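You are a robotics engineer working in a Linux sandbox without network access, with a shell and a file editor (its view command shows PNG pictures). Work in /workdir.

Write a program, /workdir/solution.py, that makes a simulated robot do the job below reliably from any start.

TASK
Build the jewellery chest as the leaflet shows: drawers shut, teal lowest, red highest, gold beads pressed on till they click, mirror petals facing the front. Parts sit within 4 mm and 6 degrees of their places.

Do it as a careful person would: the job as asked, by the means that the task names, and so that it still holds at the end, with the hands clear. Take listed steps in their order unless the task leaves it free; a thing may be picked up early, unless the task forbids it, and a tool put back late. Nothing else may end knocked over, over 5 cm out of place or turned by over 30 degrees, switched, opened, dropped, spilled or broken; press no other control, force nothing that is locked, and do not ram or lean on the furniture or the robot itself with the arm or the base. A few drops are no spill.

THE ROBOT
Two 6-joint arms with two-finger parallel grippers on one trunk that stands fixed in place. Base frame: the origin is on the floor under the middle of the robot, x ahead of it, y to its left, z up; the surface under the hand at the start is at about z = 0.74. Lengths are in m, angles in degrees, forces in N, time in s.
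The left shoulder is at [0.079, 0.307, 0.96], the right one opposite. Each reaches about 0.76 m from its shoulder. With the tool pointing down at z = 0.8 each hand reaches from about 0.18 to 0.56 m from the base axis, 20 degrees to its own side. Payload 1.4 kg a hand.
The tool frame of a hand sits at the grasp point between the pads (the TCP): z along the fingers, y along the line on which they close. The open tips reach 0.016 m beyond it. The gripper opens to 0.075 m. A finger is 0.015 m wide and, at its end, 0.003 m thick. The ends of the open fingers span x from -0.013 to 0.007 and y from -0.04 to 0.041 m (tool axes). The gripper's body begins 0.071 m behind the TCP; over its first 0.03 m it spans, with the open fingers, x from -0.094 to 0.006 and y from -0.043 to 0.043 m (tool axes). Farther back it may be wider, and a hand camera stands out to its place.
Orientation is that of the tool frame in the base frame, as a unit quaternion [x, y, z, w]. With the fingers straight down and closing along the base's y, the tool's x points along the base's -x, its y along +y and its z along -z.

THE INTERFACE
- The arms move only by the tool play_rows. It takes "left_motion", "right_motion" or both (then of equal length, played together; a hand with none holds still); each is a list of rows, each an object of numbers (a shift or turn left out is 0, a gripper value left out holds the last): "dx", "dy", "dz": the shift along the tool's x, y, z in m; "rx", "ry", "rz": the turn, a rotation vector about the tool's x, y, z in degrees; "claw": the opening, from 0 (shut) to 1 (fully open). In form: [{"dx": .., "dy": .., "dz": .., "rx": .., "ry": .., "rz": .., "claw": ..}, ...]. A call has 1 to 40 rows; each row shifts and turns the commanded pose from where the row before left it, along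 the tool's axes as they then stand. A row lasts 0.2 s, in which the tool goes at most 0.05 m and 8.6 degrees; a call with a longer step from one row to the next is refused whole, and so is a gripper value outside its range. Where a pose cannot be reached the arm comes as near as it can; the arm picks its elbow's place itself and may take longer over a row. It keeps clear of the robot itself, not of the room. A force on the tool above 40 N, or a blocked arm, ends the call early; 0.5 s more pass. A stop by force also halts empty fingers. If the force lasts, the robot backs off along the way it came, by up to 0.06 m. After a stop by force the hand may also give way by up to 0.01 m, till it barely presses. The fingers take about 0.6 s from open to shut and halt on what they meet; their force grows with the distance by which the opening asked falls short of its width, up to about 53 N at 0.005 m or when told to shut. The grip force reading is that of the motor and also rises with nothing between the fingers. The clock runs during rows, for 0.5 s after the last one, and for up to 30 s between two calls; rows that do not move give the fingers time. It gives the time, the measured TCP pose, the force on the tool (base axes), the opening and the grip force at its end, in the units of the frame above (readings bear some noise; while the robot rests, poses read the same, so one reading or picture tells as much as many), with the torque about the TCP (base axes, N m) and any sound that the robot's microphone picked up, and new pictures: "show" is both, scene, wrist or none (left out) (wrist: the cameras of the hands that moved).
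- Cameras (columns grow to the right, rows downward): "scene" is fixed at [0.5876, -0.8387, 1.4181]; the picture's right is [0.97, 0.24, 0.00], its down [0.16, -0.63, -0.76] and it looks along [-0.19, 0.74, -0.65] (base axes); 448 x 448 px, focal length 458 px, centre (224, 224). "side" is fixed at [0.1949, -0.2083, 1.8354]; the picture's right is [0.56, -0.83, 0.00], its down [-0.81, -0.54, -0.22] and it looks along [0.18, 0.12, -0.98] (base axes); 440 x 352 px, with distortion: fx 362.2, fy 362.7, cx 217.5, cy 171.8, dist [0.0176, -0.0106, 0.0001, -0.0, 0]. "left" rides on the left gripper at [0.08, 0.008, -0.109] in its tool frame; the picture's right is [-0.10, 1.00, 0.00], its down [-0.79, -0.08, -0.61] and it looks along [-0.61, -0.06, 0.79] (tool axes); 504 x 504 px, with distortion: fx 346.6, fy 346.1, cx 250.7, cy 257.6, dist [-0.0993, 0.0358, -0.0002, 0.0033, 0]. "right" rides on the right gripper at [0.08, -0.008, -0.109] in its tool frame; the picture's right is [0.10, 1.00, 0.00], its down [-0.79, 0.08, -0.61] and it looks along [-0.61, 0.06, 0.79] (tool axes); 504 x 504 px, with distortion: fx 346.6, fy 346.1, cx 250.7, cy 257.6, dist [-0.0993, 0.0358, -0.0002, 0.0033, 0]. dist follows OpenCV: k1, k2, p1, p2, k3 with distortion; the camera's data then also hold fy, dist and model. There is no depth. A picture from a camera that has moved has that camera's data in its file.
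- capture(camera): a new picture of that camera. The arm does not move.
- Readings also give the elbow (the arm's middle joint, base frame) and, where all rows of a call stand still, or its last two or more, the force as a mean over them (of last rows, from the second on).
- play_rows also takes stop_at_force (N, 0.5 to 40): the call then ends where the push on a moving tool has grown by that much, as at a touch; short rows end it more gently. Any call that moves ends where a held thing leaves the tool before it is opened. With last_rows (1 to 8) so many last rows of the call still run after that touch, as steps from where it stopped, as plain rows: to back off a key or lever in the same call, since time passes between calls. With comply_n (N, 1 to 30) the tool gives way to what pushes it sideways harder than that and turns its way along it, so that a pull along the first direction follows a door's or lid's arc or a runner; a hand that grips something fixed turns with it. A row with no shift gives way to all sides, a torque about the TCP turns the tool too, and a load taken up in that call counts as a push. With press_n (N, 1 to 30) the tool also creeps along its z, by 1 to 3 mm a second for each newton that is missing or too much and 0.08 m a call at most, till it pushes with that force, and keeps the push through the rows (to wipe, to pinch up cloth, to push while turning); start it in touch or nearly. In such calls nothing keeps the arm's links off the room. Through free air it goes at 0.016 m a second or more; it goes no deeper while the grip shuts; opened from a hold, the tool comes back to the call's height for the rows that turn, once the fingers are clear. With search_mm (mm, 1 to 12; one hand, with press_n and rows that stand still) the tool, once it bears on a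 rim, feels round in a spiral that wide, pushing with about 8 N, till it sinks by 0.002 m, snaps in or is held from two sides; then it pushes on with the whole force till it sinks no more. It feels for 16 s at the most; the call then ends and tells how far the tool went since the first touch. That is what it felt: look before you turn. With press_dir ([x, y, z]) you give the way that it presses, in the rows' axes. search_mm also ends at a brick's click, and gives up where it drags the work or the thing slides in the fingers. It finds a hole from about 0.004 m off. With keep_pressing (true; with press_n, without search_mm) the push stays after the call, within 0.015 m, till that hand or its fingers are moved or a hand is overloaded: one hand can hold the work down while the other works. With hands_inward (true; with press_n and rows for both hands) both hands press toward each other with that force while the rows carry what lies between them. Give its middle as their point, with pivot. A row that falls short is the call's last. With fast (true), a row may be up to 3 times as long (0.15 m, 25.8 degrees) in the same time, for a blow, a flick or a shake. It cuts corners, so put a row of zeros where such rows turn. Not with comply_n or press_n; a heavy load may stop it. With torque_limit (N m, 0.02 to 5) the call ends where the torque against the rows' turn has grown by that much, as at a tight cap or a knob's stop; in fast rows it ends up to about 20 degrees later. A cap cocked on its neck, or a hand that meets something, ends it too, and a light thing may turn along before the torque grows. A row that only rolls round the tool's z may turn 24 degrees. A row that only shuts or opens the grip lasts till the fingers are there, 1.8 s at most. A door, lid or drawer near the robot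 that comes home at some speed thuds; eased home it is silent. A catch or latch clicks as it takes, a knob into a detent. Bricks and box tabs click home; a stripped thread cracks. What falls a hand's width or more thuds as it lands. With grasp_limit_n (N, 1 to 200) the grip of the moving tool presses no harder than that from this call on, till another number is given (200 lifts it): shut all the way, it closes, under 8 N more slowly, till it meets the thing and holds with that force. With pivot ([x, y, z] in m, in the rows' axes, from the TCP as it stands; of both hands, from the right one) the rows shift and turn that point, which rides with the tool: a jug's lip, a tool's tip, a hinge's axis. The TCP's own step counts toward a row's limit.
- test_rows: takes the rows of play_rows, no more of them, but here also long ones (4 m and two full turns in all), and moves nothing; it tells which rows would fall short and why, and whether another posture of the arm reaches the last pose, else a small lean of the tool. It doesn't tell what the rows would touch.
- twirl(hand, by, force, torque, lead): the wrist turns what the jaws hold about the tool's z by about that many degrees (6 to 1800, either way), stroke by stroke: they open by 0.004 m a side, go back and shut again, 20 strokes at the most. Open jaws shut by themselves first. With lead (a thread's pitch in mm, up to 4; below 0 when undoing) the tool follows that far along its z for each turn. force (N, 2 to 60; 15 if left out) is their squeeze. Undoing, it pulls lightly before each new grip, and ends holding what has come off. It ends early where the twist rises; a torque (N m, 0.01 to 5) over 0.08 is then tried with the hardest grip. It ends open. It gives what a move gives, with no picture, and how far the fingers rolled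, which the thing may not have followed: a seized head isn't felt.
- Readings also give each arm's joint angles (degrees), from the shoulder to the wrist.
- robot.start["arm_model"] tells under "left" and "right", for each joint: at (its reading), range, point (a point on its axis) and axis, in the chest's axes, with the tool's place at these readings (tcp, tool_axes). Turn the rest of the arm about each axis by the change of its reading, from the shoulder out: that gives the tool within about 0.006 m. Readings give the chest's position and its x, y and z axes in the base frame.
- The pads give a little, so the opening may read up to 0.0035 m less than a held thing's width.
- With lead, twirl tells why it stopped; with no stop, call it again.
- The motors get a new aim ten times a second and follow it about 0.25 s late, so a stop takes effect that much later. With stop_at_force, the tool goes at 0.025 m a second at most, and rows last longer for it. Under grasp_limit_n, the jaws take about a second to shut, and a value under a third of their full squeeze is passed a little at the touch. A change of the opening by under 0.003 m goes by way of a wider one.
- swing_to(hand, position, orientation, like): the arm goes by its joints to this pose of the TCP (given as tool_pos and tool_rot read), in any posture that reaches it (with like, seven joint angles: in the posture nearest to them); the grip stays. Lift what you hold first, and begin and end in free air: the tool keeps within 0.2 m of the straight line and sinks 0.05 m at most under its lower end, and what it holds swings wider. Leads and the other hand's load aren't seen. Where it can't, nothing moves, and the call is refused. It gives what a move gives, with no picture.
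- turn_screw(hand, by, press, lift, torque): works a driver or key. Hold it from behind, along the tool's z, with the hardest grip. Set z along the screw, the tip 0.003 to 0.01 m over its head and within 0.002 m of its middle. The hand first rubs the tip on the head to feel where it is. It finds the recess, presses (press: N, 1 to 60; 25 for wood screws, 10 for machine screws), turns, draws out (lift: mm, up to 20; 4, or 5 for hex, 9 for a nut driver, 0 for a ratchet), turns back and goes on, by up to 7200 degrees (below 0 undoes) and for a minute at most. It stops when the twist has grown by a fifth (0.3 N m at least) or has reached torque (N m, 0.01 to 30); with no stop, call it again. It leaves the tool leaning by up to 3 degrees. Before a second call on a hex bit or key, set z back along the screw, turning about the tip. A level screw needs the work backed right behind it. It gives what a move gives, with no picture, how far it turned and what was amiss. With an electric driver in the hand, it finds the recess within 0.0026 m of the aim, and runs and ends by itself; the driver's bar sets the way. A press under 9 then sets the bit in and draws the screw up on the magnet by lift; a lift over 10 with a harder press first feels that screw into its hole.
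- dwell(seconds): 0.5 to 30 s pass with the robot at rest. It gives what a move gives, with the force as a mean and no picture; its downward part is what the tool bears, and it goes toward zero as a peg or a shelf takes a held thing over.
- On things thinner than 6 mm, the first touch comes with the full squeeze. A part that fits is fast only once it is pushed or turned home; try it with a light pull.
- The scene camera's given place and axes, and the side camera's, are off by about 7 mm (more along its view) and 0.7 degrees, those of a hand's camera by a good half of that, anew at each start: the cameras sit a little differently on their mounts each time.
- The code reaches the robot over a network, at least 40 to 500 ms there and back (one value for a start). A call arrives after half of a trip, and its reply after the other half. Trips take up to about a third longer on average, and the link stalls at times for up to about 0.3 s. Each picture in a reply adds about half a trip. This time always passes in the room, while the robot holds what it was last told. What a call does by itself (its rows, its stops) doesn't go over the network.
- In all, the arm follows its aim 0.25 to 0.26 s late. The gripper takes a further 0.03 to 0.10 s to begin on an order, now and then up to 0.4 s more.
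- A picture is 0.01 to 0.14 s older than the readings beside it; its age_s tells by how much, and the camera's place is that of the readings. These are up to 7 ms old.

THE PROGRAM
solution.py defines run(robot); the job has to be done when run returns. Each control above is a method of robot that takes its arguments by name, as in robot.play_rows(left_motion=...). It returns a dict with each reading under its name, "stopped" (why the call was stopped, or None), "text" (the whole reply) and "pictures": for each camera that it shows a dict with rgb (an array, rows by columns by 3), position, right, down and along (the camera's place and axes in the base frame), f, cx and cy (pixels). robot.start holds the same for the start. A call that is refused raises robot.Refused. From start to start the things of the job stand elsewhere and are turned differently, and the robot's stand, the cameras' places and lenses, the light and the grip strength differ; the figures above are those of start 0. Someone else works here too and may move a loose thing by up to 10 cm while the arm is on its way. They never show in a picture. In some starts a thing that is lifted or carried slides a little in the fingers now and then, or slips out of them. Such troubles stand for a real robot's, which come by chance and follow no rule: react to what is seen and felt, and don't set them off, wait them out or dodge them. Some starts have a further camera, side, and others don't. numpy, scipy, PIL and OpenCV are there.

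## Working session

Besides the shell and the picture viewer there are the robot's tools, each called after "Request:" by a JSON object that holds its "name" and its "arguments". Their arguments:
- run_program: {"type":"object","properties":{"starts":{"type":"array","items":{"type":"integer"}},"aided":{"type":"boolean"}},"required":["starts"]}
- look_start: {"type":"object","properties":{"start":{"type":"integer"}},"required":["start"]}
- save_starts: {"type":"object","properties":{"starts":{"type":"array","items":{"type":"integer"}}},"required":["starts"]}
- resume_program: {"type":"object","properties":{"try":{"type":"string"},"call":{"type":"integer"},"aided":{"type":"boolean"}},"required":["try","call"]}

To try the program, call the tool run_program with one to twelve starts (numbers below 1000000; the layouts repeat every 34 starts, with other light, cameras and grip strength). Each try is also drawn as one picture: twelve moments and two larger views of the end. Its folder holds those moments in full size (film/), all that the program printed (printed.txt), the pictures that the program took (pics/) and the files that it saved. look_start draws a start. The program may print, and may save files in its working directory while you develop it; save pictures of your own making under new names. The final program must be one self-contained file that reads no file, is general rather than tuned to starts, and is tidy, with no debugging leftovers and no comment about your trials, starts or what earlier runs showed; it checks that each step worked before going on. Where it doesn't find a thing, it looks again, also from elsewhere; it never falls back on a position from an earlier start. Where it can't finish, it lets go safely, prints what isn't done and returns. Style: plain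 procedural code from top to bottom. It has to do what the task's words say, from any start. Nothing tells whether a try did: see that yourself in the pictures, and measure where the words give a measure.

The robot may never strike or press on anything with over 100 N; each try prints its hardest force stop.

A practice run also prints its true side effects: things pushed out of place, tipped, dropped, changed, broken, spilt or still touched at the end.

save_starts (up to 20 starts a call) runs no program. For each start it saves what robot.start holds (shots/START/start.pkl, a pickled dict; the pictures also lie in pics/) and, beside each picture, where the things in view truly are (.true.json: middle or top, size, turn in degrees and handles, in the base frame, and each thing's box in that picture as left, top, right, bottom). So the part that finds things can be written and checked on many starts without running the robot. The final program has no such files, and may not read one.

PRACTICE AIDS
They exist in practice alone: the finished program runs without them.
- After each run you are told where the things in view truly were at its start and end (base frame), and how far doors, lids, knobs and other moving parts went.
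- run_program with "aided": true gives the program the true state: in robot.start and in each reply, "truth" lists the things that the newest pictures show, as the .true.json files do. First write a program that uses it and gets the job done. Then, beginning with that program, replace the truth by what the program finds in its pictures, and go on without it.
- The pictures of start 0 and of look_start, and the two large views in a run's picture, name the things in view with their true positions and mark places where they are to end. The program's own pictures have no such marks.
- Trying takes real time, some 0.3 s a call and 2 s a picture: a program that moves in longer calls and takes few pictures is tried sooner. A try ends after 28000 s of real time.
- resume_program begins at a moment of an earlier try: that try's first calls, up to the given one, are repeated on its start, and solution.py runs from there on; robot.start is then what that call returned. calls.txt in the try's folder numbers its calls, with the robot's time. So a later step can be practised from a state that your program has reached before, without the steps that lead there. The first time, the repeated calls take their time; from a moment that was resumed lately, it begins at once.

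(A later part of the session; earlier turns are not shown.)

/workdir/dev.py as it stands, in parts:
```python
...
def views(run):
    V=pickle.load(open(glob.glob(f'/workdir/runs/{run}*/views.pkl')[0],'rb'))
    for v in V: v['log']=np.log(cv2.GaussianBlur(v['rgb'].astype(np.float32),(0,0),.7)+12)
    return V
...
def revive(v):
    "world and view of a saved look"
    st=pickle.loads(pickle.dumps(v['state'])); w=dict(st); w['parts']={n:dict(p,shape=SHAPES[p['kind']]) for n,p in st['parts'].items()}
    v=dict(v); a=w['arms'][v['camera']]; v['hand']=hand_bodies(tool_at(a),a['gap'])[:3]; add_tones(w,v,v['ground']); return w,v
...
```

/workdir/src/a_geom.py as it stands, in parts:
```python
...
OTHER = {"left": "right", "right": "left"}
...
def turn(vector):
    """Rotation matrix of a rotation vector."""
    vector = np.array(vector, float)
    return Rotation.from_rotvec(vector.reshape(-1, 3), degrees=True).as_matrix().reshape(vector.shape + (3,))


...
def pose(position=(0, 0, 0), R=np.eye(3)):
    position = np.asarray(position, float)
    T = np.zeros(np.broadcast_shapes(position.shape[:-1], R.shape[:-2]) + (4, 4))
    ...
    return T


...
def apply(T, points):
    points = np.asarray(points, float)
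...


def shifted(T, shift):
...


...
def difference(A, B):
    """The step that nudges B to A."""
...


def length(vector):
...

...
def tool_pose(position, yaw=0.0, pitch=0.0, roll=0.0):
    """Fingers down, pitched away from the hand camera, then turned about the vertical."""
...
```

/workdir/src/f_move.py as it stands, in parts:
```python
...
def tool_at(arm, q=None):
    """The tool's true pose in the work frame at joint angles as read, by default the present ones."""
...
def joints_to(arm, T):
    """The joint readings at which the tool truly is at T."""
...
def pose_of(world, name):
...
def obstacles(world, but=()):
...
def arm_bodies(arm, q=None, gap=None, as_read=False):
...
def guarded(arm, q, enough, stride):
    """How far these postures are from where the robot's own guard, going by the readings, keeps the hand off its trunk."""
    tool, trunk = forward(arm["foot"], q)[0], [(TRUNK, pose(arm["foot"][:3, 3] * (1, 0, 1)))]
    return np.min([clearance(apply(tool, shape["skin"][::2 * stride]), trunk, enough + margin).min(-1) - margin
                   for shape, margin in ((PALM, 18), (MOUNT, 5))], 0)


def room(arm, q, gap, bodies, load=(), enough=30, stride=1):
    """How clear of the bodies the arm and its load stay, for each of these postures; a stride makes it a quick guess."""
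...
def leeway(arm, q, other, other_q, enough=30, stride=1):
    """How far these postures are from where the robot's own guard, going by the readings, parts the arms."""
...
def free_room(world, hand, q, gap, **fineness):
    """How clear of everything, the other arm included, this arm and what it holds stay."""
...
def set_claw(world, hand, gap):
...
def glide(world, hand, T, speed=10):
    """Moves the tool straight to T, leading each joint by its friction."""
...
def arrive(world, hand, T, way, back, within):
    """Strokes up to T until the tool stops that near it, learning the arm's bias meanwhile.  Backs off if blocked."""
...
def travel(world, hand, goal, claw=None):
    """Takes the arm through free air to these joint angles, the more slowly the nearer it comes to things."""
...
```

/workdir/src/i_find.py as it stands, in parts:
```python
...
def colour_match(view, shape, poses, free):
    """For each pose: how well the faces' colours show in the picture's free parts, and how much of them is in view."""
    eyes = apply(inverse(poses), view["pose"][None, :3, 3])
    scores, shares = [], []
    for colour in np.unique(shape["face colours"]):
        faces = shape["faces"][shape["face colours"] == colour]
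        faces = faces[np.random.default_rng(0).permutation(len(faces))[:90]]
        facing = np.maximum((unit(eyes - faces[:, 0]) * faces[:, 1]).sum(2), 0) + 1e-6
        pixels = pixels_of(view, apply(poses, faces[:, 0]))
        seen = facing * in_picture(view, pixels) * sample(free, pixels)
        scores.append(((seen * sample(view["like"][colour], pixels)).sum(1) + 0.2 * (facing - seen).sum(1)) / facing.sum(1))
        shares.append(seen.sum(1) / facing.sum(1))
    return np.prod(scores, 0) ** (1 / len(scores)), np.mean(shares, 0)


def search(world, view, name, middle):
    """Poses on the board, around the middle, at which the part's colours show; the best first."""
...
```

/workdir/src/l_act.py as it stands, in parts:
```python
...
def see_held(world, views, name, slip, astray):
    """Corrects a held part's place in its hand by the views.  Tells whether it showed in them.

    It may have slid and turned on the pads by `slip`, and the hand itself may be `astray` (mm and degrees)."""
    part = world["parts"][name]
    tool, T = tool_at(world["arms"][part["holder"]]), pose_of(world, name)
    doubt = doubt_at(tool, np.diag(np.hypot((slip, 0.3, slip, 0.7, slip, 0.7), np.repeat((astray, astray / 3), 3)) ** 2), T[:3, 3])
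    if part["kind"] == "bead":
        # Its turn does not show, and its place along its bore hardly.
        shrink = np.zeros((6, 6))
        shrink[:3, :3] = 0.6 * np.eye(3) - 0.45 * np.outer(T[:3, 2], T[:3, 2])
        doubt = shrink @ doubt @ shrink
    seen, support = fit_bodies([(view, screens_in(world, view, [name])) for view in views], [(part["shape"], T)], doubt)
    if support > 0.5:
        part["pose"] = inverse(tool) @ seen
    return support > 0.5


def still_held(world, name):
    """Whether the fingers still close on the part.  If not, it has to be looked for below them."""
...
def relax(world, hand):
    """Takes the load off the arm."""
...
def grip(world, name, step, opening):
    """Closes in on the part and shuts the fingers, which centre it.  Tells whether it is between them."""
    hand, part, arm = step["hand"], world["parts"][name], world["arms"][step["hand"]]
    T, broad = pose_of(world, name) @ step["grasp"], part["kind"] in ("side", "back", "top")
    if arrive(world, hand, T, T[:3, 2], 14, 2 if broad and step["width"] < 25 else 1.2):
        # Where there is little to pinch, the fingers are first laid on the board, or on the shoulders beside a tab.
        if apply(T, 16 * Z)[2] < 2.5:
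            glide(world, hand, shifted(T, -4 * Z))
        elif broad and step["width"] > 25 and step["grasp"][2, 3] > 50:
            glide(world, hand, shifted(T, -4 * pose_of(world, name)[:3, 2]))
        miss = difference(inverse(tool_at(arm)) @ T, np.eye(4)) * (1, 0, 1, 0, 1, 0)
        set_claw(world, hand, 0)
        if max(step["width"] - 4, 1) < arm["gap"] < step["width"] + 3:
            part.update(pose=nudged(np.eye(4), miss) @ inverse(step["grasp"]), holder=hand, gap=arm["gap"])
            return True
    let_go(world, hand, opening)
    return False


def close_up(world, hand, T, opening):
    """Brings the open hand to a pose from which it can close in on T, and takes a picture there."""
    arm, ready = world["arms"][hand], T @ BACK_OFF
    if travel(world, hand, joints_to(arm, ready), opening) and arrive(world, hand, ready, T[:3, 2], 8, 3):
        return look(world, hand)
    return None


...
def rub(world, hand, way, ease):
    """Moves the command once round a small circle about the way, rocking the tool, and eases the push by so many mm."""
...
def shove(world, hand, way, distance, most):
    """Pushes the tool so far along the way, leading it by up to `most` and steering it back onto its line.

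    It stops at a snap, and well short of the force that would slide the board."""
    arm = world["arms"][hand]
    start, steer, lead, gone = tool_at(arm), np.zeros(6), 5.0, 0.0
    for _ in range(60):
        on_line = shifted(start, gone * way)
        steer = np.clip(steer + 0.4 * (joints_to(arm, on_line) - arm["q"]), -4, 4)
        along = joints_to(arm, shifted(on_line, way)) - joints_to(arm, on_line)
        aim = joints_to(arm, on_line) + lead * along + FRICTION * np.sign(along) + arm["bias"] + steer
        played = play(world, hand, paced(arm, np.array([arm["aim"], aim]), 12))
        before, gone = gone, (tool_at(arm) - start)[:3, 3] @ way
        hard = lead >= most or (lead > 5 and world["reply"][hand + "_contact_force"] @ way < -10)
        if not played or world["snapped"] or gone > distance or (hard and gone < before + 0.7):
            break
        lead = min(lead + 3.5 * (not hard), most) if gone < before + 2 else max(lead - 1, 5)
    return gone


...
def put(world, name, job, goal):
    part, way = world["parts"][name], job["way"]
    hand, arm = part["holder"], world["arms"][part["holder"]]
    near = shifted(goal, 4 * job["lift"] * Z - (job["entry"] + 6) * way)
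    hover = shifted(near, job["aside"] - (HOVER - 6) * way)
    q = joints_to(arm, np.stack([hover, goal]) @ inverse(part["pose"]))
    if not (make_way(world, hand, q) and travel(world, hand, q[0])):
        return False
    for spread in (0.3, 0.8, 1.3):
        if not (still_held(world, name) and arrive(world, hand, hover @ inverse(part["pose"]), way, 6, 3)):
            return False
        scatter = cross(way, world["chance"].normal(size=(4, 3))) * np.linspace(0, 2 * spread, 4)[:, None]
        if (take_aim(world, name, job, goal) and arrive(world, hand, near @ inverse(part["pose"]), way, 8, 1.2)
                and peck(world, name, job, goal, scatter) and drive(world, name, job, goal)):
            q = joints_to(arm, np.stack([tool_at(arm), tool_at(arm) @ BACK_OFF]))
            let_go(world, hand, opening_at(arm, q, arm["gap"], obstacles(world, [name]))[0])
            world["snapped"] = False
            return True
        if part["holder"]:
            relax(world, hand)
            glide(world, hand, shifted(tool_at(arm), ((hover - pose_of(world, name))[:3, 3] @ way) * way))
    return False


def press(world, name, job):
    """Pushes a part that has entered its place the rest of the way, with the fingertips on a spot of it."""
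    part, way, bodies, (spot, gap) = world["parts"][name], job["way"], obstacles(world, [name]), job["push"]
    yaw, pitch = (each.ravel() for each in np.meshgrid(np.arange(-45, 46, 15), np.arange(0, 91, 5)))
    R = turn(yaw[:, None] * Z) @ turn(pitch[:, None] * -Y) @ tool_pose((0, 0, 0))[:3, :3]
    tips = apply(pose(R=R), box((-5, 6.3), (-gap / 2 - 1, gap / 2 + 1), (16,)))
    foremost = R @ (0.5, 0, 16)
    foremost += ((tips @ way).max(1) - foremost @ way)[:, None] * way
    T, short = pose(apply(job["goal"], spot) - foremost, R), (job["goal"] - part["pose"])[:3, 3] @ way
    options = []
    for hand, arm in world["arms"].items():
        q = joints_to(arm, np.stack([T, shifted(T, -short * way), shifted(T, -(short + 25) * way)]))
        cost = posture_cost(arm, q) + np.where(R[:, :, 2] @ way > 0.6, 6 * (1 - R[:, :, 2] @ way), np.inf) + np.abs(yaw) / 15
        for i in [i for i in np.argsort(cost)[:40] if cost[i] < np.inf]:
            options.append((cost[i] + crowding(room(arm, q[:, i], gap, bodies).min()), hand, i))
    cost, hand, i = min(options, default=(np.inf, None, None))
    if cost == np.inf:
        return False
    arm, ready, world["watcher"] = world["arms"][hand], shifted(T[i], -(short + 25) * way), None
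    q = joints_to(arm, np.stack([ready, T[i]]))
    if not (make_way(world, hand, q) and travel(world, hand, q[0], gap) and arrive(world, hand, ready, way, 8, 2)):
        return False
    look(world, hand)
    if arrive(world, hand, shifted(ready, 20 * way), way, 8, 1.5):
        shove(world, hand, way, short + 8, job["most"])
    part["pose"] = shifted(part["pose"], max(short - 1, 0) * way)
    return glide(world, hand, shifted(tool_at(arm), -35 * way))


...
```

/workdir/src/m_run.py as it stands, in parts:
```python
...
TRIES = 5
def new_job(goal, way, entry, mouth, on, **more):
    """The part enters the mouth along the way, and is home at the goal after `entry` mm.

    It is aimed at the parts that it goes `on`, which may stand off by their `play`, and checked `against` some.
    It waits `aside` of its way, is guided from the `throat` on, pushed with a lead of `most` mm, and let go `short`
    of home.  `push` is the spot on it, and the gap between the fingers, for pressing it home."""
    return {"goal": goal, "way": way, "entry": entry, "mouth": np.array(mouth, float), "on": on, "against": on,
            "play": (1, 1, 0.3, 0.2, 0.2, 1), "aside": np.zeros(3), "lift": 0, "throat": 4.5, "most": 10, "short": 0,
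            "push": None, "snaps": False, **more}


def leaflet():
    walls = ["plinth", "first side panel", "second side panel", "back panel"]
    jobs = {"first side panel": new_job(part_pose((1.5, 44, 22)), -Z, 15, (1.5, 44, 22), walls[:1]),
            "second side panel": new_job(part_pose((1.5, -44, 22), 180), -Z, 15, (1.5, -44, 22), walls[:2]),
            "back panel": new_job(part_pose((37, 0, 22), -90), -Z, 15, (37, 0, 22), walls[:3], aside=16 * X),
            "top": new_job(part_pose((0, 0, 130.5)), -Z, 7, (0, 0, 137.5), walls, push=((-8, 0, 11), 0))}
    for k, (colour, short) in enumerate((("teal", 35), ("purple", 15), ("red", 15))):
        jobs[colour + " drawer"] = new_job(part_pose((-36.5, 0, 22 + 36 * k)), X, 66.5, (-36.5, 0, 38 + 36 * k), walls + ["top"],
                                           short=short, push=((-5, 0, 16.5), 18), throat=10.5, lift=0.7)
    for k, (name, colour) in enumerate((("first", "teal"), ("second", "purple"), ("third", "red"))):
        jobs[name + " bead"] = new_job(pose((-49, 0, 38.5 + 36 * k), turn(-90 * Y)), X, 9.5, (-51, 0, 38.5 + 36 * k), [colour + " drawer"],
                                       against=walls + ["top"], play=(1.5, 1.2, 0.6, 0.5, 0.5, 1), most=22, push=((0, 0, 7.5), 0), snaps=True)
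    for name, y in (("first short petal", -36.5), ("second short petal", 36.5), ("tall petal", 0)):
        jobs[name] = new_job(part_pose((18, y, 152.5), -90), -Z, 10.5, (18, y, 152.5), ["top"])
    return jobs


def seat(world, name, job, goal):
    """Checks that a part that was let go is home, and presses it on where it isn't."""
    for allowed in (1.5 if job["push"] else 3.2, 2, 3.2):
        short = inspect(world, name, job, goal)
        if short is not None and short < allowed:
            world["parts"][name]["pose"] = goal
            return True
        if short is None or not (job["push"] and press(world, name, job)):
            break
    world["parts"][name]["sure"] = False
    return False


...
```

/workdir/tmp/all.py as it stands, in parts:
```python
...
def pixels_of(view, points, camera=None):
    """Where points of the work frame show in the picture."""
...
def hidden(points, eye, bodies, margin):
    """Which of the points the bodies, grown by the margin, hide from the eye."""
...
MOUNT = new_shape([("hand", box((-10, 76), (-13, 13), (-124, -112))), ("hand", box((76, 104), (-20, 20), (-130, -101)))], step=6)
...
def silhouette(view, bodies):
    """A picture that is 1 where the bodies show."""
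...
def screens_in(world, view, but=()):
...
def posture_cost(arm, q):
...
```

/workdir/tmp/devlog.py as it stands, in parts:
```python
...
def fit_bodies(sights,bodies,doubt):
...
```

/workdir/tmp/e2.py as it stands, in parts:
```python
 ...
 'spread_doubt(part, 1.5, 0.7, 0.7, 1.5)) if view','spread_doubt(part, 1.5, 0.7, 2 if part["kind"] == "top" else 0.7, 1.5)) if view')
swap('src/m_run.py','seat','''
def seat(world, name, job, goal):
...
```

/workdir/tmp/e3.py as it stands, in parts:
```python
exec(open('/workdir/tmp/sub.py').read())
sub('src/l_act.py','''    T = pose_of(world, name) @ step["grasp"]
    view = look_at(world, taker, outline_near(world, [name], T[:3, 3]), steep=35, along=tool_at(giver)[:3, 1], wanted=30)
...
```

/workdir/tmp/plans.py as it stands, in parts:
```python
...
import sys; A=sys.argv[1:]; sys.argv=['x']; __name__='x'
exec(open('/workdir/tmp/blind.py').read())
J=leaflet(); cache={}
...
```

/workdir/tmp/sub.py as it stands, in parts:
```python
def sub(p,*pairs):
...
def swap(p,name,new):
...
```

```bash
cd /workdir; W=140 ./lg 034_start70 "===== third bead" 50; cat dev.py
```

```text
1260 ===== third bead
1260 plan third bead 2.1s [('right', -1, 0, 12, -0.1, 0.0, -1.0, 18)]
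1260 > pick third bead
 1281 look#74 r  [-0.2 -0.1 -0.3 0.1 0.2 0.1]
 1281 fit 74 bead [0.8 -0.1 -0.1 0 0 0] 0.88
  1292 claw right 0.00 -> 16.70
1294 > put third bead T[-49 0 110.5 -23.5 -87.8 23.5]
 1307 > take_aim third bead T[-49 0 110.5 -23.5 -87.8 23.5]
  1307 look#75 r  [-2 0 0.6 0 0.1 -0.1]
  1307 fit 75 red [0.2 -0.2 -0.5 0 0 -0.3] 0.68
  1313 look#76 l  [0.4 1.9 0.1 0 0 0]
  1313 fit 76 red [2.2 -0.3 1 0.1 0.1 0.9] 0.87
  1313 fit 75 76 bead [-2.3 0.1 1 0 0 0] 0.57
 1319 > peck third bead T[-49 0 110.5 -23.5 -87.8 23.5] arr
  1322 stroke r [6.4 0 -1.4 -0.3 0.2 0.1]  tip [6.4 0.1 -1.4]
  1322 pecked [-3.1 0.1 -1.4 -0.3 0.2 0.1]
 1322 > drive third bead T[-49 0 110.5 -23.5 -87.8 23.5]
  1322 shove 9.05
  1323   push [2.6 0.6 1 0.2 -0.3 -0.2] lead [4.2 -0.2 -3.9 -0.9 0.7 0.4] F [-3.5, -0.6, 1.4]
  1324   push [5.6 0.4 -2.1 -0.4 0.4 0.1] lead [3.9 -0.3 -1.1 -0.4 0.1 0.3] F [-2.1, -1.7, 1.2]
  1326   push [8.8 -0.6 -2.5 -0.4 0.4 0.1] lead [3.5 0.5 0 -0.2 0 0.2] F [-1.2, -0.7, 0.3]
  1327   push [10.5 -0.6 -1.7 -0.5 0.2 0] lead [5.1 0.7 0.2 0 0 0.2] F [-3.1, -0.4, 1.7]
  1327 > rub right [1 0 0] 0
  1330 shove -4.44
  1331   push [3.3 0.1 2.1 -0.4 -0.4 -0.6] lead [3.6 0.2 -5 -0.3 0.8 0.8] F [-3.1, 0.0, 3.1]
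  1331 > rub right [1 0 0] 0
  1334 shove -9.80
  1335   push [3.8 0.2 3 -0.2 -0.5 -0.4] lead [3.2 0 -5.9 -0.5 0.9 0.6] F [-4.1, 0.1, 3.4]
  1335 > rub right [1 0 0] 0
 1338 < drive False 
 1344 > take_aim third bead T[-49 0 110.5 -23.5 -87.8 23.5]
  1344 look#77 r UNPLACED [-6.5 6.4 -6.9 0.3 -0.4 0]
  1344 fit 77 red [-3.5 -1.3 3.6 0.2 -0.2 0.1] 0.52
  1351 look#78 l  [-0.7 2.1 -0.1 0 -0.1 0.1]
  1351 fit 78 red [-2.2 -0.3 -0.5 -0.2 -0.1 0.4] 0.52
  1351 fit 77 78 bead [-0.7 -0.6 -0.8 0 0 0] 0.75
 1354 > peck third bead T[-49 0 110.5 -23.5 -87.8 23.5] arr
  1357 stroke r [7.5 0.1 -0.3 0.1 -0.1 0]  tip [7.5 0.1 -0.3]
  1357 pecked [-2 0.1 -0.3 0.1 -0.1 0]
 1357 > drive third bead T[-49 0 110.5 -23.5 -87.8 23.5]
  1357 shove 8.04
  1358   push [4.6 0 -1.1 -0.2 0.1 0.1] lead [2.2 0.4 -1.8 -0.5 0.3 0.1] F [-1.6, -0.2, 1.4]
  1359   push [8.6 0.1 0.5 -0.1 -0.1 0.1] lead [2.9 0.3 -2.9 -0.5 0.5 0.1] F [-1.7, 0.7, 1.0]
  1359 > rub right [1 0 0] 0
   1362 !! None ['heard: snap']
  1365 claw right 30.70 -> 30.80
1368 > seat third bead T[-49 0 110.5 -23.5 -87.8 23.5]
 1368 look#79 l  [-0.5 1.9 -0.1 0 -0.1 0]
 1368 fit 79 plinth [0.8 1.2 0 0.1 0 0.1] 0.72
 1368 fit 79 bead [-1.4 -0.2 1.4 0 0 0] 0.76
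import sys,glob; sys.path.insert(0,'/workdir')
from tools import *
for _f in sorted(glob.glob('/workdir/src/*.py')): exec(compile(open(_f).read(),_f,'exec'),globals())
np.set_printoptions(suppress=True,precision=2,linewidth=200)
def rect(view,origin,u,v,nu,nv,res=.25,tick=10):
    "image with rows along -v, columns along u; nu=(min,max)"
    U,V=np.meshgrid(np.arange(nu[0],nu[1],res),np.arange(nv[1],nv[0],-res))
    P=np.array(origin,float)+U[...,None]*np.array(u)+V[...,None]*np.array(v)
    q=pixels_of(view,P).astype(np.float32)
    im=cv2.remap(view['rgb'],q[...,0],q[...,1],cv2.INTER_CUBIC)
    im=(255*(im/255.)**.75).astype(np.uint8)
    for a in range(int(np.ceil(nu[0]/tick))*tick,int(nu[1]),tick):
        c=int(round((a-nu[0])/res)); cv2.putText(im,str(a),(c-8,12),0,.35,(255,0,0))
        for b in range(int(np.ceil(nv[0]/tick))*tick,int(nv[1]),tick):
            r=int(round((nv[1]-b)/res)); cv2.drawMarker(im,(c,r),(255,0,0),cv2.MARKER_CROSS,4)
    for b in range(int(np.ceil(nv[0]/tick))*tick,int(nv[1]),tick): cv2.putText(im,str(b),(0,int(round((nv[1]-b)/res))+4),0,.35,(255,0,0))
    return im
def views(run):
    V=pickle.load(open(glob.glob(f'/workdir/runs/{run}*/views.pkl')[0],'rb'))
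    for v in V: v['log']=np.log(cv2.GaussianBlur(v['rgb'].astype(np.float32),(0,0),.7)+12)
    return V
def overlay(view,bodies,screens=(),k=2,crop=None,colour=(255,0,0),gamma=.7):
    im=up((255*(view['rgb']/255.)**gamma).astype(np.uint8),k)
    for i,(sh,T) in enumerate(bodies):
        px=edge_evidence(view,sh,T,T[:3,3],list(screens)+list(bodies[:i])+list(bodies[i+1:]),np.zeros(1))[3]
        for p in (px+.5)*k-.5: cv2.circle(im,(int(p[0]*8),int(p[1]*8)),6,colour,-1,cv2.LINE_AA,3)
    return im if crop is None else im[crop[1]*k:crop[3]*k,crop[0]*k:crop[2]*k]

def revive(v):
    "world and view of a saved look"
    st=pickle.loads(pickle.dumps(v['state'])); w=dict(st); w['parts']={n:dict(p,shape=SHAPES[p['kind']]) for n,p in st['parts'].items()}
    v=dict(v); a=w['arms'][v['camera']]; v['hand']=hand_bodies(tool_at(a),a['gap'])[:3]; add_tones(w,v,v['ground']); return w,v
def shown(v,k=1,crop=None,model=False):
    "saved view with its fits drawn"
    w,v=revive(v); im=up((255*(v['rgb']/255.)**.7).astype(np.uint8),k)
    F=[(v['pose'],[(p['kind'],pose_of(w,n)) for n,p in w['parts'].items() if p['known']])] if model else v.get('fits',[])
    for (T,bodies),col in zip(F,[(255,0,0),(0,255,0),(0,80,255),(255,255,0)]*3):
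        u=dict(v,pose=T); B=[(SHAPES[n],P) for n,P in bodies]
        for i,(sh,P) in enumerate(B):
            px=edge_evidence(u,sh,P,P[:3,3],B[:i]+B[i+1:]+v['hand'],np.zeros(1))[3]
            for p in (px+.5)*k-.5: cv2.circle(im,(int(p[0]*8),int(p[1]*8)),5,col,-1,cv2.LINE_AA,3)
    return im if crop is None else im[int(crop[1]*k):int(crop[3]*k),int(crop[0]*k):int(crop[2]*k)]
```

```bash
cd /workdir; cp -r src tmp/src_034; cat > tmp/e1.py <<'EOF'
import sys; sys.path.insert(0,'/workdir/tmp')
from sub import *
sub('src/l_act.py',
'''    start, steer, lead, gone = tool_at(arm), np.zeros(6), 5.0, 0.0
''','''    start, steer, lead, gone, snapped = tool_at(arm), np.zeros(6), 5.0, 0.0, world["snapped"]
''',
'''if not played or world["snapped"] or gone > distance''','''if not played or world["snapped"] > snapped or gone > distance''',
'''            world["snapped"] = False
            return True
''','''            return True
''',
'''        if part["holder"]:
            relax(world, hand)
''','''        if part["holder"]:
            relax(world, hand)
''',
'''    if arrive(world, hand, shifted(ready, 20 * way), way, 8, 1.5):
        shove(world, hand, way, short + 8, job["most"])
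''','''    if arrive(world, hand, shifted(ready, 20 * way), way, 8, 1.5):
        steadied = job["tips"] and steady(world, OTHER[hand])
        shove(world, hand, way, short + 8 + 3 * job["snaps"], job["most"])
        ease_off(world, hand, steadied)
''',
'''    if travel(world, hand, joints_to(arm, ready), opening) and arrive(world, hand, ready, T[:3, 2], 8, 3):
''','''    if travel(world, hand, joints_to(arm, ready), opening) and arrive(world, hand, ready @ pose(6 * Z), T[:3, 2], 6, 3):
''')
swap('src/l_act.py','drive','''
def steady(world, hand):
    """Leans this hand's shut fingers on the top, so that the other hand's push does not tip the chest.  Tells whether it does."""
    arm, other = world["arms"][hand], world["arms"][OTHER[hand]]
    yaw, pitch, roll, x, y = world["chance"].uniform((-100, 0, -115, -32, -32), (100, 50, 115, -12, 32), (3000, 5)).T[..., None]
    R = turn(yaw * Z) @ turn(pitch * -Y) @ tool_pose((0, 0, 0))[:3, :3] @ turn(roll * Z)
    T = pose(apply(pose_of(world, "top"), x * X + y * Y + 13 * Z), R) @ pose(-16 * Z)
    q = joints_to(arm, np.stack([shifted(T, 30 * Z), T]))
    cost = posture_cost(arm, q) + pitch[:, 0] / 20 + length(q[0] - arm["q"]) / 100
    for i in [i for i in np.argsort(cost)[:400] if cost[i] < np.inf]:
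        if (free_room(world, hand, q[:1, i], 0, stride=3)[0] > 22 and room(arm, q[1:, i], 0, obstacles(world, ["top"]))[0] > 5
                and min(room(arm, q[:, i], 0, arm_bodies(other), enough=40).min(), leeway(arm, q[:, i], other, other["q"]).min() + 10) > 32):
            world["watcher"] = None
            set_claw(world, hand, 0)
            if not (travel(world, hand, q[0, i]) and arrive(world, hand, shifted(T[i], 14 * Z), -Z, 8, 3)):
                return False
            shove(world, hand, -Z, 25, 12)
            return True
    return False


def ease_off(world, hand, steadied):
    """Ends a push, and then lifts the other hand if it steadied the chest."""
    relax(world, hand)
    if steadied:
        glide(world, OTHER[hand], shifted(tool_at(world["arms"][OTHER[hand]]), 35 * Z))


def drive(world, name, job, goal):
    """Pushes a part that has entered on to where it is let go, and rubs it free where it sticks.

    Tells whether it got far enough in to stay there by itself."""
    hand, way = world["parts"][name]["holder"], job["way"]
    steadied = job["tips"] and not world["snapped"] and steady(world, OTHER[hand])
    for _ in range(3):
        if world["snapped"] or not still_held(world, name):
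            break
        left = (goal - pose_of(world, name))[:3, 3] @ way - job["short"]
        left -= shove(world, hand, way, left + (6 if job["snaps"] else 0 if job["short"] else 2), job["most"])
        if world["snapped"] or (left < 2.5 and not job["snaps"]):
            break
        rub(world, hand, way, 0)
    left = (goal - pose_of(world, name))[:3, 3] @ way - job["short"]
    ease_off(world, hand, steadied)
    return world["snapped"] or (still_held(world, name) and left < (job["entry"] - job["short"]) / 2)
''')
sub('src/m_run.py',
'''of home.  `push` is the spot on it, and the gap between the fingers, for pressing it home."""''',
'''of home.  `push` is the spot on it, and the gap between the fingers, for pressing it home, which `tips` the chest
    unless that is held down."""''',
'''"push": None, "snaps": False, **more}''','''"push": None, "snaps": False, "tips": False, **more}''',
'''most=22, push=((0, 0, 7.5), 0), snaps=True)''','''most=22, push=((0, 0, 7.5), 0),
                                       snaps=True, tips=k > 0)''',
'''        if short is not None and short < allowed:
''','''        if short is not None and short < allowed and (world["snapped"] or not job["snaps"] or allowed > 3):
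''',
'''    part = world["parts"][name]
    for _ in range(TRIES):''','''    part, world["snapped"] = world["parts"][name], False
    for _ in range(TRIES):''')
sub('src/i_find.py',
'''        pixels = pixels_of(view, apply(poses, faces[:, 0]))
''','''        if len(poses) == 1:
            facing = facing * ~hidden(faces[:, 0] + 0.3 * faces[:, 1], eyes[0, 0], [(shape, np.eye(4))], 0) + 1e-6
        pixels = pixels_of(view, apply(poses, faces[:, 0]))
''')
sub('src/f_move.py','(MOUNT, 5))','(MOUNT, 8))')
EOF
python tmp/e1.py; cat > tmp/t33.py <<'EOF'
"colour scores of all picks' fits"
exec(open('/workdir/dev.py').read())
import re
for run in sys.argv[1:]:
    V=views(run); L=open(glob.glob(f'/workdir/runs/{run}*/log.txt')[0]).read().split('\n'); out=[]
    for k,l in enumerate(L):
        m=re.search(r'> pick (.*)',l)
        if m:
            m2=re.search(r'look#(\d+)',' '.join(L[k+1:k+8]))
            if not m2 or 'fits' not in V[int(m2[1])]: continue
            v0=V[int(m2[1])]; w,v=revive(v0); name=m[1].strip(); p=w['parts'][name]
            cam,bodies=v0['fits'][0]; v['pose']=cam; T=bodies[0][1]
            free=1-silhouette(v,screens_in(w,v,[name]))
            c,s=colour_match(v,p['shape'],T[None],free); c2,s2=colour_match(v,p['shape'],np.stack([T,T]),free)
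            out.append('%s %.2f(%.2f)'%(p['kind'],(c[0]-.2*(1-s[0]))/s[0],(c2[0]-.2*(1-s2[0]))/s2[0]))
    print(run,' '.join(out))
EOF
python tmp/t33.py 034_start69 034_start70 034_start72 034_start75
```

```text
034_start69 side 0.99(0.99) side 0.97(0.98)
034_start70 side 0.96(0.97) side 0.97(0.98) back 0.96(0.93) top 0.67(0.66) teal 0.83(0.78) purple 0.70(0.37) purple 0.69(0.37) purple 0.84(0.79) red 0.85(0.51) bead 0.45(0.45) bead 0.84(0.84) bead 0.89(0.89) short -0.00(-0.00) short 0.75(0.75) tall 0.74(0.74)
034_start72 side 0.97(0.98) side 0.98(0.99) back 0.96(0.96) top 0.87(0.86) teal 0.72(0.43) purple 0.76(0.41) red 0.86(0.55) bead 0.36(0.36) bead 0.62(0.62) bead 0.74(0.74) bead 0.78(0.78) short -0.00(-0.00) short 0.55(0.55) tall 0.11(0.11) tall 0.11(0.11) tall 0.05(0.05)
034_start75 side 0.99(0.99) side 0.96(0.97) back 0.97(0.99) top 0.57(0.56) teal 0.75(0.38) teal 0.74(0.38)
```

```bash
cd /workdir; W=140 ./lg 034_start70 "===== first short" 32;  W=140 ./lg 034_start72 "===== second short" 70 | grep -v "push\|stroke"
```

```text
1368 ===== first short petal
1368 plan first short petal 2.0s [('right', 0, -4, 31, 0.0, 0.5, -0.9, 26)]
1368 > pick first short petal
 1387 look#80 r  [0.8 -0.9 0.6 0 0 -0.1]
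 1387 fit 80 short [0.5 0.1 0 -0.2 -0.2 0.3] 0.94
  1392 claw right 0.00 -> 27.20
1394 > put first short petal T[18 -36.5 152.5 0 0 -90]
 1404 > take_aim first short petal T[18 -36.5 152.5 0 0 -90]
  1404 look#81 r  [-0.4 0.1 -1.1 -0.2 -0.2 0]
  1404 fit 81 top [2.6 0.5 0.1 0 0 0.4] 0.89
  1411 look#82 l  [2.3 1.5 0.8 0 0.1 -0.1]
  1411 fit 82 top [3.6 0.1 -0.2 0 -0.1 0.3] 0.77
  1411 fit 81 82 short [-2 0.4 2.2 0.3 0.6 0] 0.72
 1415 > peck first short petal T[18 -36.5 152.5 0 0 -90] arr
  1417 stroke r [6.4 -0.9 1.3 0.1 -1.9 -0.4]  tip [7.8 -0.8 1.3]
  1417 > rub right [0 0 -1] -3
  1423 stroke r [-2.3 0.3 -7.1 0.1 -0.5 -0.2]  tip [-2 0.3 -7.1]
  1423 pecked [-2 0.3 3.4 0.1 -0.5 -0.2]
 1423 > drive first short petal T[18 -36.5 152.5 0 0 -90]
  1423 shove 5.44
  1425   push [0.8 -1.9 -2.5 -0.6 -1 -0.6] lead [-1.6 2.5 -9.5 0.4 1.4 0.2] F [2.9, 2.0, 3.7]
  1426   push [0.5 -0.4 -2.8 -0.5 -1.2 -0.4] lead [-1.6 1.7 -11.7 0.4 1.9 0.3] F [1.1, 0.3, 4.0]
  1427   push [1.4 -0.9 -3 -0.4 -1.2 -0.3] lead [-2.9 2.3 -15.4 0.5 2.4 0.3] F [0.5, 0.7, 4.6]
  1428   push [1.3 -1.7 -3.3 -0.3 -1 -0.3] lead [-3.4 3.5 -16.8 0.6 2.8 0.5] F [-4.5, -2.2, 3.9]
  1431 claw right 49.20 -> 48.80
1434 > seat first short petal T[18 -36.5 152.5 0 0 -90]
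 1434 look#83 l  [1 1.5 0.3 0 0.1 -0.1]
 1434 fit 83 top [3.7 0.4 -0.4 0 -0.1 0.1] 0.78
 1434 fit 83 short [-1 -0.1 -1.3 0.1 -0.3 0] 0.68
 1434 inspect 0.12 [-1 -0.1 0.1 0.1 -0.3 0]
1434 ===== second short petal
1434 plan second short petal 1.4s [('left', 1, 0, 27, 0.9, 0.0, -0.5, 5)]
1500 ===== second short petal
1500 plan second short petal 1.4s [('right', 0, -4, 31, 0.0, 0.5, -0.9, 26)]
1500 > pick second short petal
 1516 look#113 r  [0.9 -0.8 0.9 -0.1 0 -0.1]
 1516 fit 113 short [-0.1 -0.3 -0.1 -0.1 0 0.2] 0.83
  1523 claw right 0.00 -> 26.80
1526 > put second short petal T[18 36.5 152.5 0 0 -90]
 1536 > take_aim second short petal T[18 36.5 152.5 0 0 -90]
  1536 look#114 r  [-0.7 -0.4 -2.4 0 -0.3 -0.1]
  1536 fit 114 top [1.1 0 0.2 0 0 -0.3] 0.46
  1542 look#115 l  [0 1.4 2.2 0.1 0.2 0.2]
  1542 fit 115 top [1.2 0.2 0.2 0 0 -0.1] 0.36
  1547 look#116 l UNPLACED None
  1547 fit 116 top [-1.4 0 -0.8 0 0.1 0.5] 0.43
  1553 look#117 l UNPLACED None
  1553 fit 117 top [-2.4 -1.1 2.2 -0.1 0.1 -0.3] 0.52
  1553 fit 114 117 short [1.1 -0.5 0.7 0.9 0 0] 0.69
 1558 > peck second short petal T[18 36.5 152.5 0 0 -90] arr
  1560 pecked [0.5 -1.8 2.8 0 -0.2 -0.1]
 1560 > drive second short petal T[18 36.5 152.5 0 0 -90]
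  1560 shove 4.75
  1566 claw right 48.80 -> 48.60
1568 > seat second short petal T[18 36.5 152.5 0 0 -90]
 1568 look#118 l UNPLACED None
 1568 fit 118 top [-0.8 0.1 0.1 0 0 -0.1] 0.49
 1568 fit 118 short [0.1 0 2.2 0 0 0] 0.11
 1574 look#119 r  [-1.8 0.1 -1.4 0 -0.3 0.3]
 1574 fit 119 top [0.6 -0.7 0.1 0 0 0] 0.41
 1574 fit 119 short [0 -0.6 2.7 0.6 0 0] 0.35
 1581 look#120 l  [0.9 2.8 0.8 0 0.2 -0.3]
 1581 fit 120 top [0 0 0.4 0 0 0] 0.30
 1581 fit 120 short [0.3 0.5 1.4 -0.7 0.4 0] 0.46
 1581 inspect 3.49 [0.3 0.5 3.5 -0.7 0.4 0]
1581 < seat False cpu 3.8
1581 > find second short petal
 1590 look#121 r  [-0.5 1.6 0.1 0 -0.1 0.1]
 1590 fit 121 short [3.8 2.8 0.8 -0.1 0.1 0.2] 0.30
 1590 fit 121 short [1.7 2.6 0.2 -0.2 0.2 0.7] 0.16
 1599 look#122 l  [0.2 0.4 1.9 0.1 0 0.1]
 1599 fit 122 short [4.1 -1 0.9 0 0.3 -0.3] 0.37
 1599 fit 122 short [4.5 -0.4 0.6 -0.2 0 -0.1] 0.21
 1610 look#123 r  [-0.2 0.1 -0.3 0 0 0.1]
 1610 fit 123 short [5.2 -4.8 0.5 0.5 0.2 -0.2] 0.40
 1610 fit 123 short [2.1 1 0.3 0.4 0.2 -1.7] 0.11
 1618 look#124 r  [0.3 1 0.4 0 0.1 0.1]
 1618 fit 124 short [0 0 0 0 0 0] 0.00
 1618 fit 124 short [1 -0.9 0 0.3 0.1 -0.1] 0.21
 1624 look#125 r  [-0.8 1 0.1 0 -0.1 0.2]
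 1624 fit 125 short [0 0 0 0 0 0] 0.00
 1624 fit 125 short [11.3 5.1 0.2 -0.1 -0.5 -0.3] 0.38
 1629 look#126 r  [0.3 -0.6 -0.1 0 0.1 -0.2]
 1629 fit 126 short [0 0 0 0 0 0] 0.00
 1629 fit 126 short [-1.1 -0.6 -0.2 0.4 0 -1] 0.12
 1635 look#127 r  [0.1 0.2 0.8 -0.2 -0.1 -0.1]
 1635 fit 127 short [0 0 0 0 0 0] 0.00
 1635 fit 127 short [12.3 -3.1 0.1 -0.1 -0.2 5.2] 0.32
 1641 look#128 r  [-0.5 0.8 -0.2 0 0 0.1]
 1641 fit 128 short [1 4.5 1.9 -0.4 0 -0.5] 0.45
 1641 fit 128 short [-5.6 14.3 -0.6 -0.2 -0.4 4.9] 0.22
 1649 look#129 l  [0.2 -0.5 -0.9 0 0.1 0]
 1649 fit 129 short [0 0 0 0 0 0] 0.00
 1649 fit 129 short [1.5 -0.7 0.3 0.4 0.4 -1.2] 0.12
 1653 look#130 l  [-0.9 0 -0.7 0.1 0 0]
 1653 fit 130 short [0 0 0 0 0 0] 0.00
 1653 fit 130 short [1.4 -3.8 0.4 -0.7 0.5 5.5] 0.16
 1661 look#131 r  [-0.4 -1 -0.1 0 0 -0.2]
```

```bash
cd /workdir; ls runs/034_start70*; ls runs | tail -30 | tr '\n' ' '; for r in 034_start70 034_start72 034_start75; do grep -h "fit.* \(top\|plinth\) " runs/$r*/log.txt | awk '{printf "%s:%s%s(%s) ", $1,$(NF-7),$(NF-6),$NF}' | cut -c1-1400; echo; done
```

```text
calls.txt
check.pkl
film
film.png
log.txt
pics
printed.txt
solution.py
views.pkl
026_start3 026_start4 026_start5 026_start6 027_start0 027_start2 027_start3 027_start9 028_start0 028_start2 028_start3 028_start9 029_start0 030_start34 030_start36 030_start41 030_start42 031_start35 031_start36 031_start38 031_start41 032_start0 033_start69 033_start70 033_start72 033_start75 034_start69 034_start70 034_start72 034_start75 46:top[-4.3(0.81) 100:plinth[0.5(0.99) 106:plinth[0.2(0.83) 130:plinth[0.2(0.88) 197:plinth[1.6(0.92) 204:plinth[-0.1(0.85) 238:plinth[0.5(0.82) 363:plinth[1.3(0.73) 372:plinth[0.1(0.78) 423:plinth[0.3(0.22) 430:plinth[0.1(0.86) 439:plinth[0.9(0.89) 468:plinth[0.2(0.89) 479:plinth[-0.2(0.82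) 496:top[-2.1(0.76) 529:top[-2.9(0.92) 537:top[-0.2(0.99) 574:plinth[1(0.88) 581:plinth[0.2(0.91) 581:top[0(0.86) 600:plinth[-0.4(0.84) 600:top[1.2(0.77) 696:plinth[0(0.89) 704:plinth[-0.1(0.76) 725:plinth[0.2(0.74) 779:plinth[1.3(0.80) 888:plinth[0(0.81) 896:plinth[1.3(0.79) 919:plinth[0.8(0.75) 956:plinth[0.2(0.77) 995:plinth[-0.4(0.88) 1002:plinth[1.4(0.67) 1047:plinth[1.7(0.64) 1089:plinth[0.8(0.58) 1149:plinth[0.5(0.82) 1260:plinth[1(0.87) 1368:plinth[0.8(0.72) 1404:top[2.6(0.89) 1411:top[3.6(0.77) 1434:top[3.7(0.78) 1468:top[3.3(0.66) 1475:top[0.4(0.67) 1499:top[0.4(0.69) 1541:top[4.2(0.95) 1547:top[1.5(0.81) 1566:top[0.9(0.86) 

44:top[1.6(0.92) 106:plinth[0.5(1.00) 112:plinth[0(0.95) 129:plinth[-0.2(0.89) 203:plinth[1.9(0.92) 209:plinth[-0.3(0.97) 225:plinth[0.3(0.97) 354:plinth[1.1(0.78) 362:plinth[1.2(0.83) 386:plinth[0.4(0.84) 395:plinth[0.3(0.79) 409:top[-0.4(0.82) 434:top[-0.5(0.82) 443:top[1.1(0.93) 478:top[2.4(0.96) 486:top[0(0.98) 513:plinth[1.8(0.95) 520:plinth[0(0.84) 520:top[-1.4(0.88) 534:plinth[-0.2(0.84) 534:top[0.7(0.87) 578:plinth[0(0.00) 583:plinth[0.1(0.74) 590:plinth[0.1(0.88) 606:plinth[0.1(0.80) 646:plinth[0.3(0.80) 683:plinth[-0.3(0.84) 690:plinth[1.2(0.82) 724:plinth[0.9(0.70) 768:plinth[0.6(0.73) 808:plinth[-0.5(0.90) 816:plinth[1.3(0.73) 836:plinth[0.7(0.78) 878:plinth[0.5(0.73) 951:plinth[1(0.75) 1014:plinth[0.6(0.84) 1234:top[0.8(0.61) 1240:top[1.1(0.19) 1245:top[0.4(0.35) 1249:top[1.3(0.21) 1270:top[0.2(0.44) 1276:top[0.6(0.35) 1282:top[0.9(0.29) 1286:top[0.4(0.30) 1292:top[0.2(0.45) 1296:top[0.1(0.35) 1302:top[1.1(0.39) 1308:top[1.2(0.37) 1320:top[0.5(0.45) 1327:top[3.1(0.37) 1331:top[1.3(0.29) 1336:top[0.3(0.38) 1341:top[0.4(0.46) 1346:top[1.6(0.23) 1351:top[-1.1(0.42) 1358:top[-0.5(0.23) 1381:top[1.9(0.39) 1387:top[1.5(0.28) 1392:top[-0.1(0.25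) 1536:top[1.1(0.46) 1542:top[1.2(0.36) 1547:top[-1.4(0.43) 1553:top[-2.4(0.52) 1568:top[-0.8(0.49) 1574:top[0.6(0.41) 1581:top[0(0.30) 

39:top[-4.4(0.85) 88:plinth[0.7(0.96) 94:plinth[-0.4(0.75) 110:plinth[-0.4(0.88) 174:plinth[0.5(0.91) 180:plinth[-0.5(0.95) 195:plinth[-0.1(0.96) 337:plinth[0.8(0.83) 345:plinth[-0.1(0.82) 367:plinth[0.5(0.86) 382:top[-0.3(0.90) 409:top[-0.1(0.72) 416:top[-0.8(0.95) 450:plinth[0.9(0.89) 457:plinth[0.6(0.88) 457:top[-0.3(0.82) 484:plinth[0.6(0.81) 492:plinth[0.6(0.84) 492:top[-0.2(0.76) 519:plinth[0.9(0.89) 526:plinth[0.5(0.77) 526:top[0.2(0.88) 543:plinth[0(0.82) 543:top[1.1(0.80) 
```

```bash
cd /workdir; cat > tmp/t34.py <<'EOF'
"fits each carcass part on its own against the plinth"
exec(open('/workdir/dev.py').read())
run=sys.argv[1]; V=views(run)
for i in map(int,sys.argv[2:]):
    w,v=revive(V[i]); out=[]
    for n in ('plinth','first side panel','second side panel','back panel','top','red drawer'):
        p=w['parts'][n]
        if p['holder'] or abs(p['pose'][1,3])>60: continue
        T,s=fit_bodies([(v,screens_in(w,v,[n]))],[(p['shape'],p['pose'])],np.diag([2,1.5,1,1,1.5,1.])**2)
        if s>0.6: out.append('%s %s %.2f'%(n[:6],difference(T,p['pose']).round(1).tolist(),s))
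    print(i,int(V[i]['t']),v['camera'][0],v['placed'],v['pose'][:3,3].round(),*out,sep='\n   ' if 0 else ' | ')
EOF
python tmp/t34.py 034_start70 47 48 49 53 54 55 56 57 58 59 60 61 62 63 66 69 73 76 79 82 83 | sed 's/, / /g'; grep -n "=====\|> press" runs/034_start70*/log.txt | tr '\n' ' '
```

```text
47 | 802 | r | True | [ -92. -181.  241.] | plinth [0.4 -1.1 0.1 -0.6 -0.4 0.1] 0.84 | second [0.8 -0.1 0.0 -0.2 -0.2 0.1] 0.92 | top [1.3 -0.6 0.2 -0.0 -1.3 -0.1] 0.65
48 | 809 | r | True | [-191. -170.   77.] | plinth [-0.1 0.0 -0.0 0.1 -0.0 0.2] 0.74 | second [0.3 0.2 -0.0 0.1 -0.0 0.2] 0.85 | top [1.0 -0.0 -1.6 1.9 -0.5 0.7] 0.81
49 | 815 | r | True | [-109. -163.  219.] | plinth [0.8 -1.0 0.2 -0.7 -0.2 -0.3] 0.72 | second [0.3 -0.2 0.0 -0.2 -0.3 -0.1] 1.00
53 | 887 | l | True | [-284.   -0.   67.] | plinth [0.8 0.4 0.7 0.1 -1.0 -0.1] 0.90 | top [0.7 1.2 -0.0 -0.2 -1.2 0.1] 0.74
54 | 896 | r | True | [ -45. -249.  176.] | plinth [0.6 -0.7 0.9 0.5 -0.6 -0.1] 0.96 | second [-0.4 -3.5 -0.0 1.2 -0.6 -1.1] 0.96 | top [3.1 -0.3 0.2 -0.3 0.1 0.4] 0.72
55 | 918 | r | True | [ -44. -248.  176.] | plinth [0.9 -0.7 0.4 0.3 -0.7 -0.1] 0.96 | second [1.1 -0.5 -0.0 0.0 -0.0 -0.3] 0.99 | top [3.4 0.4 -0.0 0.1 -0.5 0.3] 0.77
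56 | 935 | l | True | [-228.    5.   44.] | plinth [1.4 0.2 -0.1 0.1 -0.4 0.1] 0.70 | first  [0.2 -0.1 -0.0 0.1 0.2 0.0] 0.95 | top [1.4 -0.7 -0.5 0.1 -1.1 0.0] 0.75
57 | 956 | l | True | [-132.  194.  146.] | plinth [0.3 0.1 -0.1 -0.5 0.0 -0.1] 0.90 | first  [0.9 0.6 0.0 -0.1 -0.1 0.0] 0.89 | second [0.9 0.0 0.6 0.3 0.9 0.1] 0.71 | top [3.1 0.2 0.1 0.2 -0.3 0.1] 0.78
58 | 967 | r | True | [-180. -303.  103.]
59 | 994 | r | True | [-283.   -8.  160.] | plinth [-0.3 0.1 0.7 0.2 -0.7 0.1] 0.97
60 | 1002 | l | True | [-58. 283. 295.] | plinth [0.2 -0.1 0.1 -0.9 -0.1 0.0] 0.88 | first  [0.7 1.2 -0.0 -0.3 0.0 0.7] 0.90 | top [3.4 0.1 0.1 -0.3 -0.5 -0.2] 0.95
61 | 1047 | r | True | [-106. -215.  281.] | plinth [0.6 -0.4 -0.1 0.3 -0.6 -0.2] 0.76 | second [0.7 -0.5 0.0 -0.1 -0.2 -0.2] 0.88 | top [3.0 -0.1 -0.1 0.4 -0.3 0.4] 0.93 | red dr [1.1 0.1 0.3 0.1 0.7 -0.4] 0.79
62 | 1067 | l | False | [-212.    7.   31.] | top [5.3 0.3 -0.5 0.4 -0.9 -0.1] 0.82 | red dr [3.0 0.6 -0.1 0.5 1.2 0.1] 0.88
63 | 1089 | l | True | [-127.  178.  193.] | first  [1.2 0.4 -0.0 -0.2 0.0 -0.2] 1.00 | top [2.9 1.2 -0.0 0.0 -0.5 0.0] 0.77 | red dr [1.9 0.8 -0.1 0.2 0.4 0.2] 0.78
66 | 1137 | l | True | [-41. 261. 115.] | plinth [0.4 -0.9 0.0 -0.9 -0.1 0.1] 0.86 | first  [1.0 1.4 -0.0 -0.3 0.0 0.4] 0.96 | top [2.8 -0.4 -0.0 0.4 -0.0 -0.6] 0.82 | red dr [2.4 -0.2 1.3 0.1 0.1 1.1] 0.79
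69 | 1197 | r | True | [-225.  -37.   46.] | plinth [1.2 0.6 0.4 0.2 -1.0 0.2] 0.86 | top [3.7 1.0 -0.1 0.5 -0.2 0.1] 0.93 | red dr [-0.3 -0.6 0.2 -0.3 -0.9 -0.6] 0.64
73 | 1260 | l | True | [-93. 313. 121.] | plinth [1.0 0.8 -0.1 -0.4 -0.2 0.4] 0.86 | first  [1.0 1.3 -0.0 -0.1 -0.1 0.8] 0.95 | top [2.6 0.4 -0.2 0.3 0.2 -0.4] 0.75 | red dr [2.6 0.0 1.2 0.2 0.4 1.3] 0.97
76 | 1313 | l | True | [-41. 250. 135.] | first  [1.2 1.0 -0.0 -0.2 -0.1 0.3] 1.00 | top [3.4 -0.3 0.1 0.1 -0.0 -0.2] 0.74 | red dr [2.3 -0.4 1.0 0.1 0.1 1.0] 0.86
79 | 1367 | l | True | [-101.  239.  149.] | plinth [-0.1 -0.1 0.1 -0.1 0.1 0.1] 0.86 | first  [1.1 0.9 0.0 -0.2 -0.3 0.5] 1.00 | top [3.0 0.3 0.0 0.1 0.1 -0.2] 0.68 | red dr [-0.2 -0.4 0.4 0.3 0.0 1.3] 0.80
82 | 1411 | l | True | [  1. 195. 190.] | top [3.6 0.3 -0.2 -0.1 -0.6 0.1] 0.77
83 | 1433 | l | True | [  1. 195. 190.] | top [3.7 0.3 -0.4 -0.1 -0.6 -0.1] 0.80
30:70 ===== first side panel 69:130 ===== second side panel 118:238 ===== back panel 215:479 ===== top 264:600 ===== teal drawer 322: 725 > press teal drawer 342:779 ===== purple drawer 413: 919 > press purple drawer 429:956 ===== red drawer 477: 1047 > press red drawer 492:1089 ===== first bead 526:1149 ===== second bead 587:1260 ===== third bead 650:1368 ===== first short petal 687:1434 ===== second short petal 724:1499 ===== tall petal 
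```

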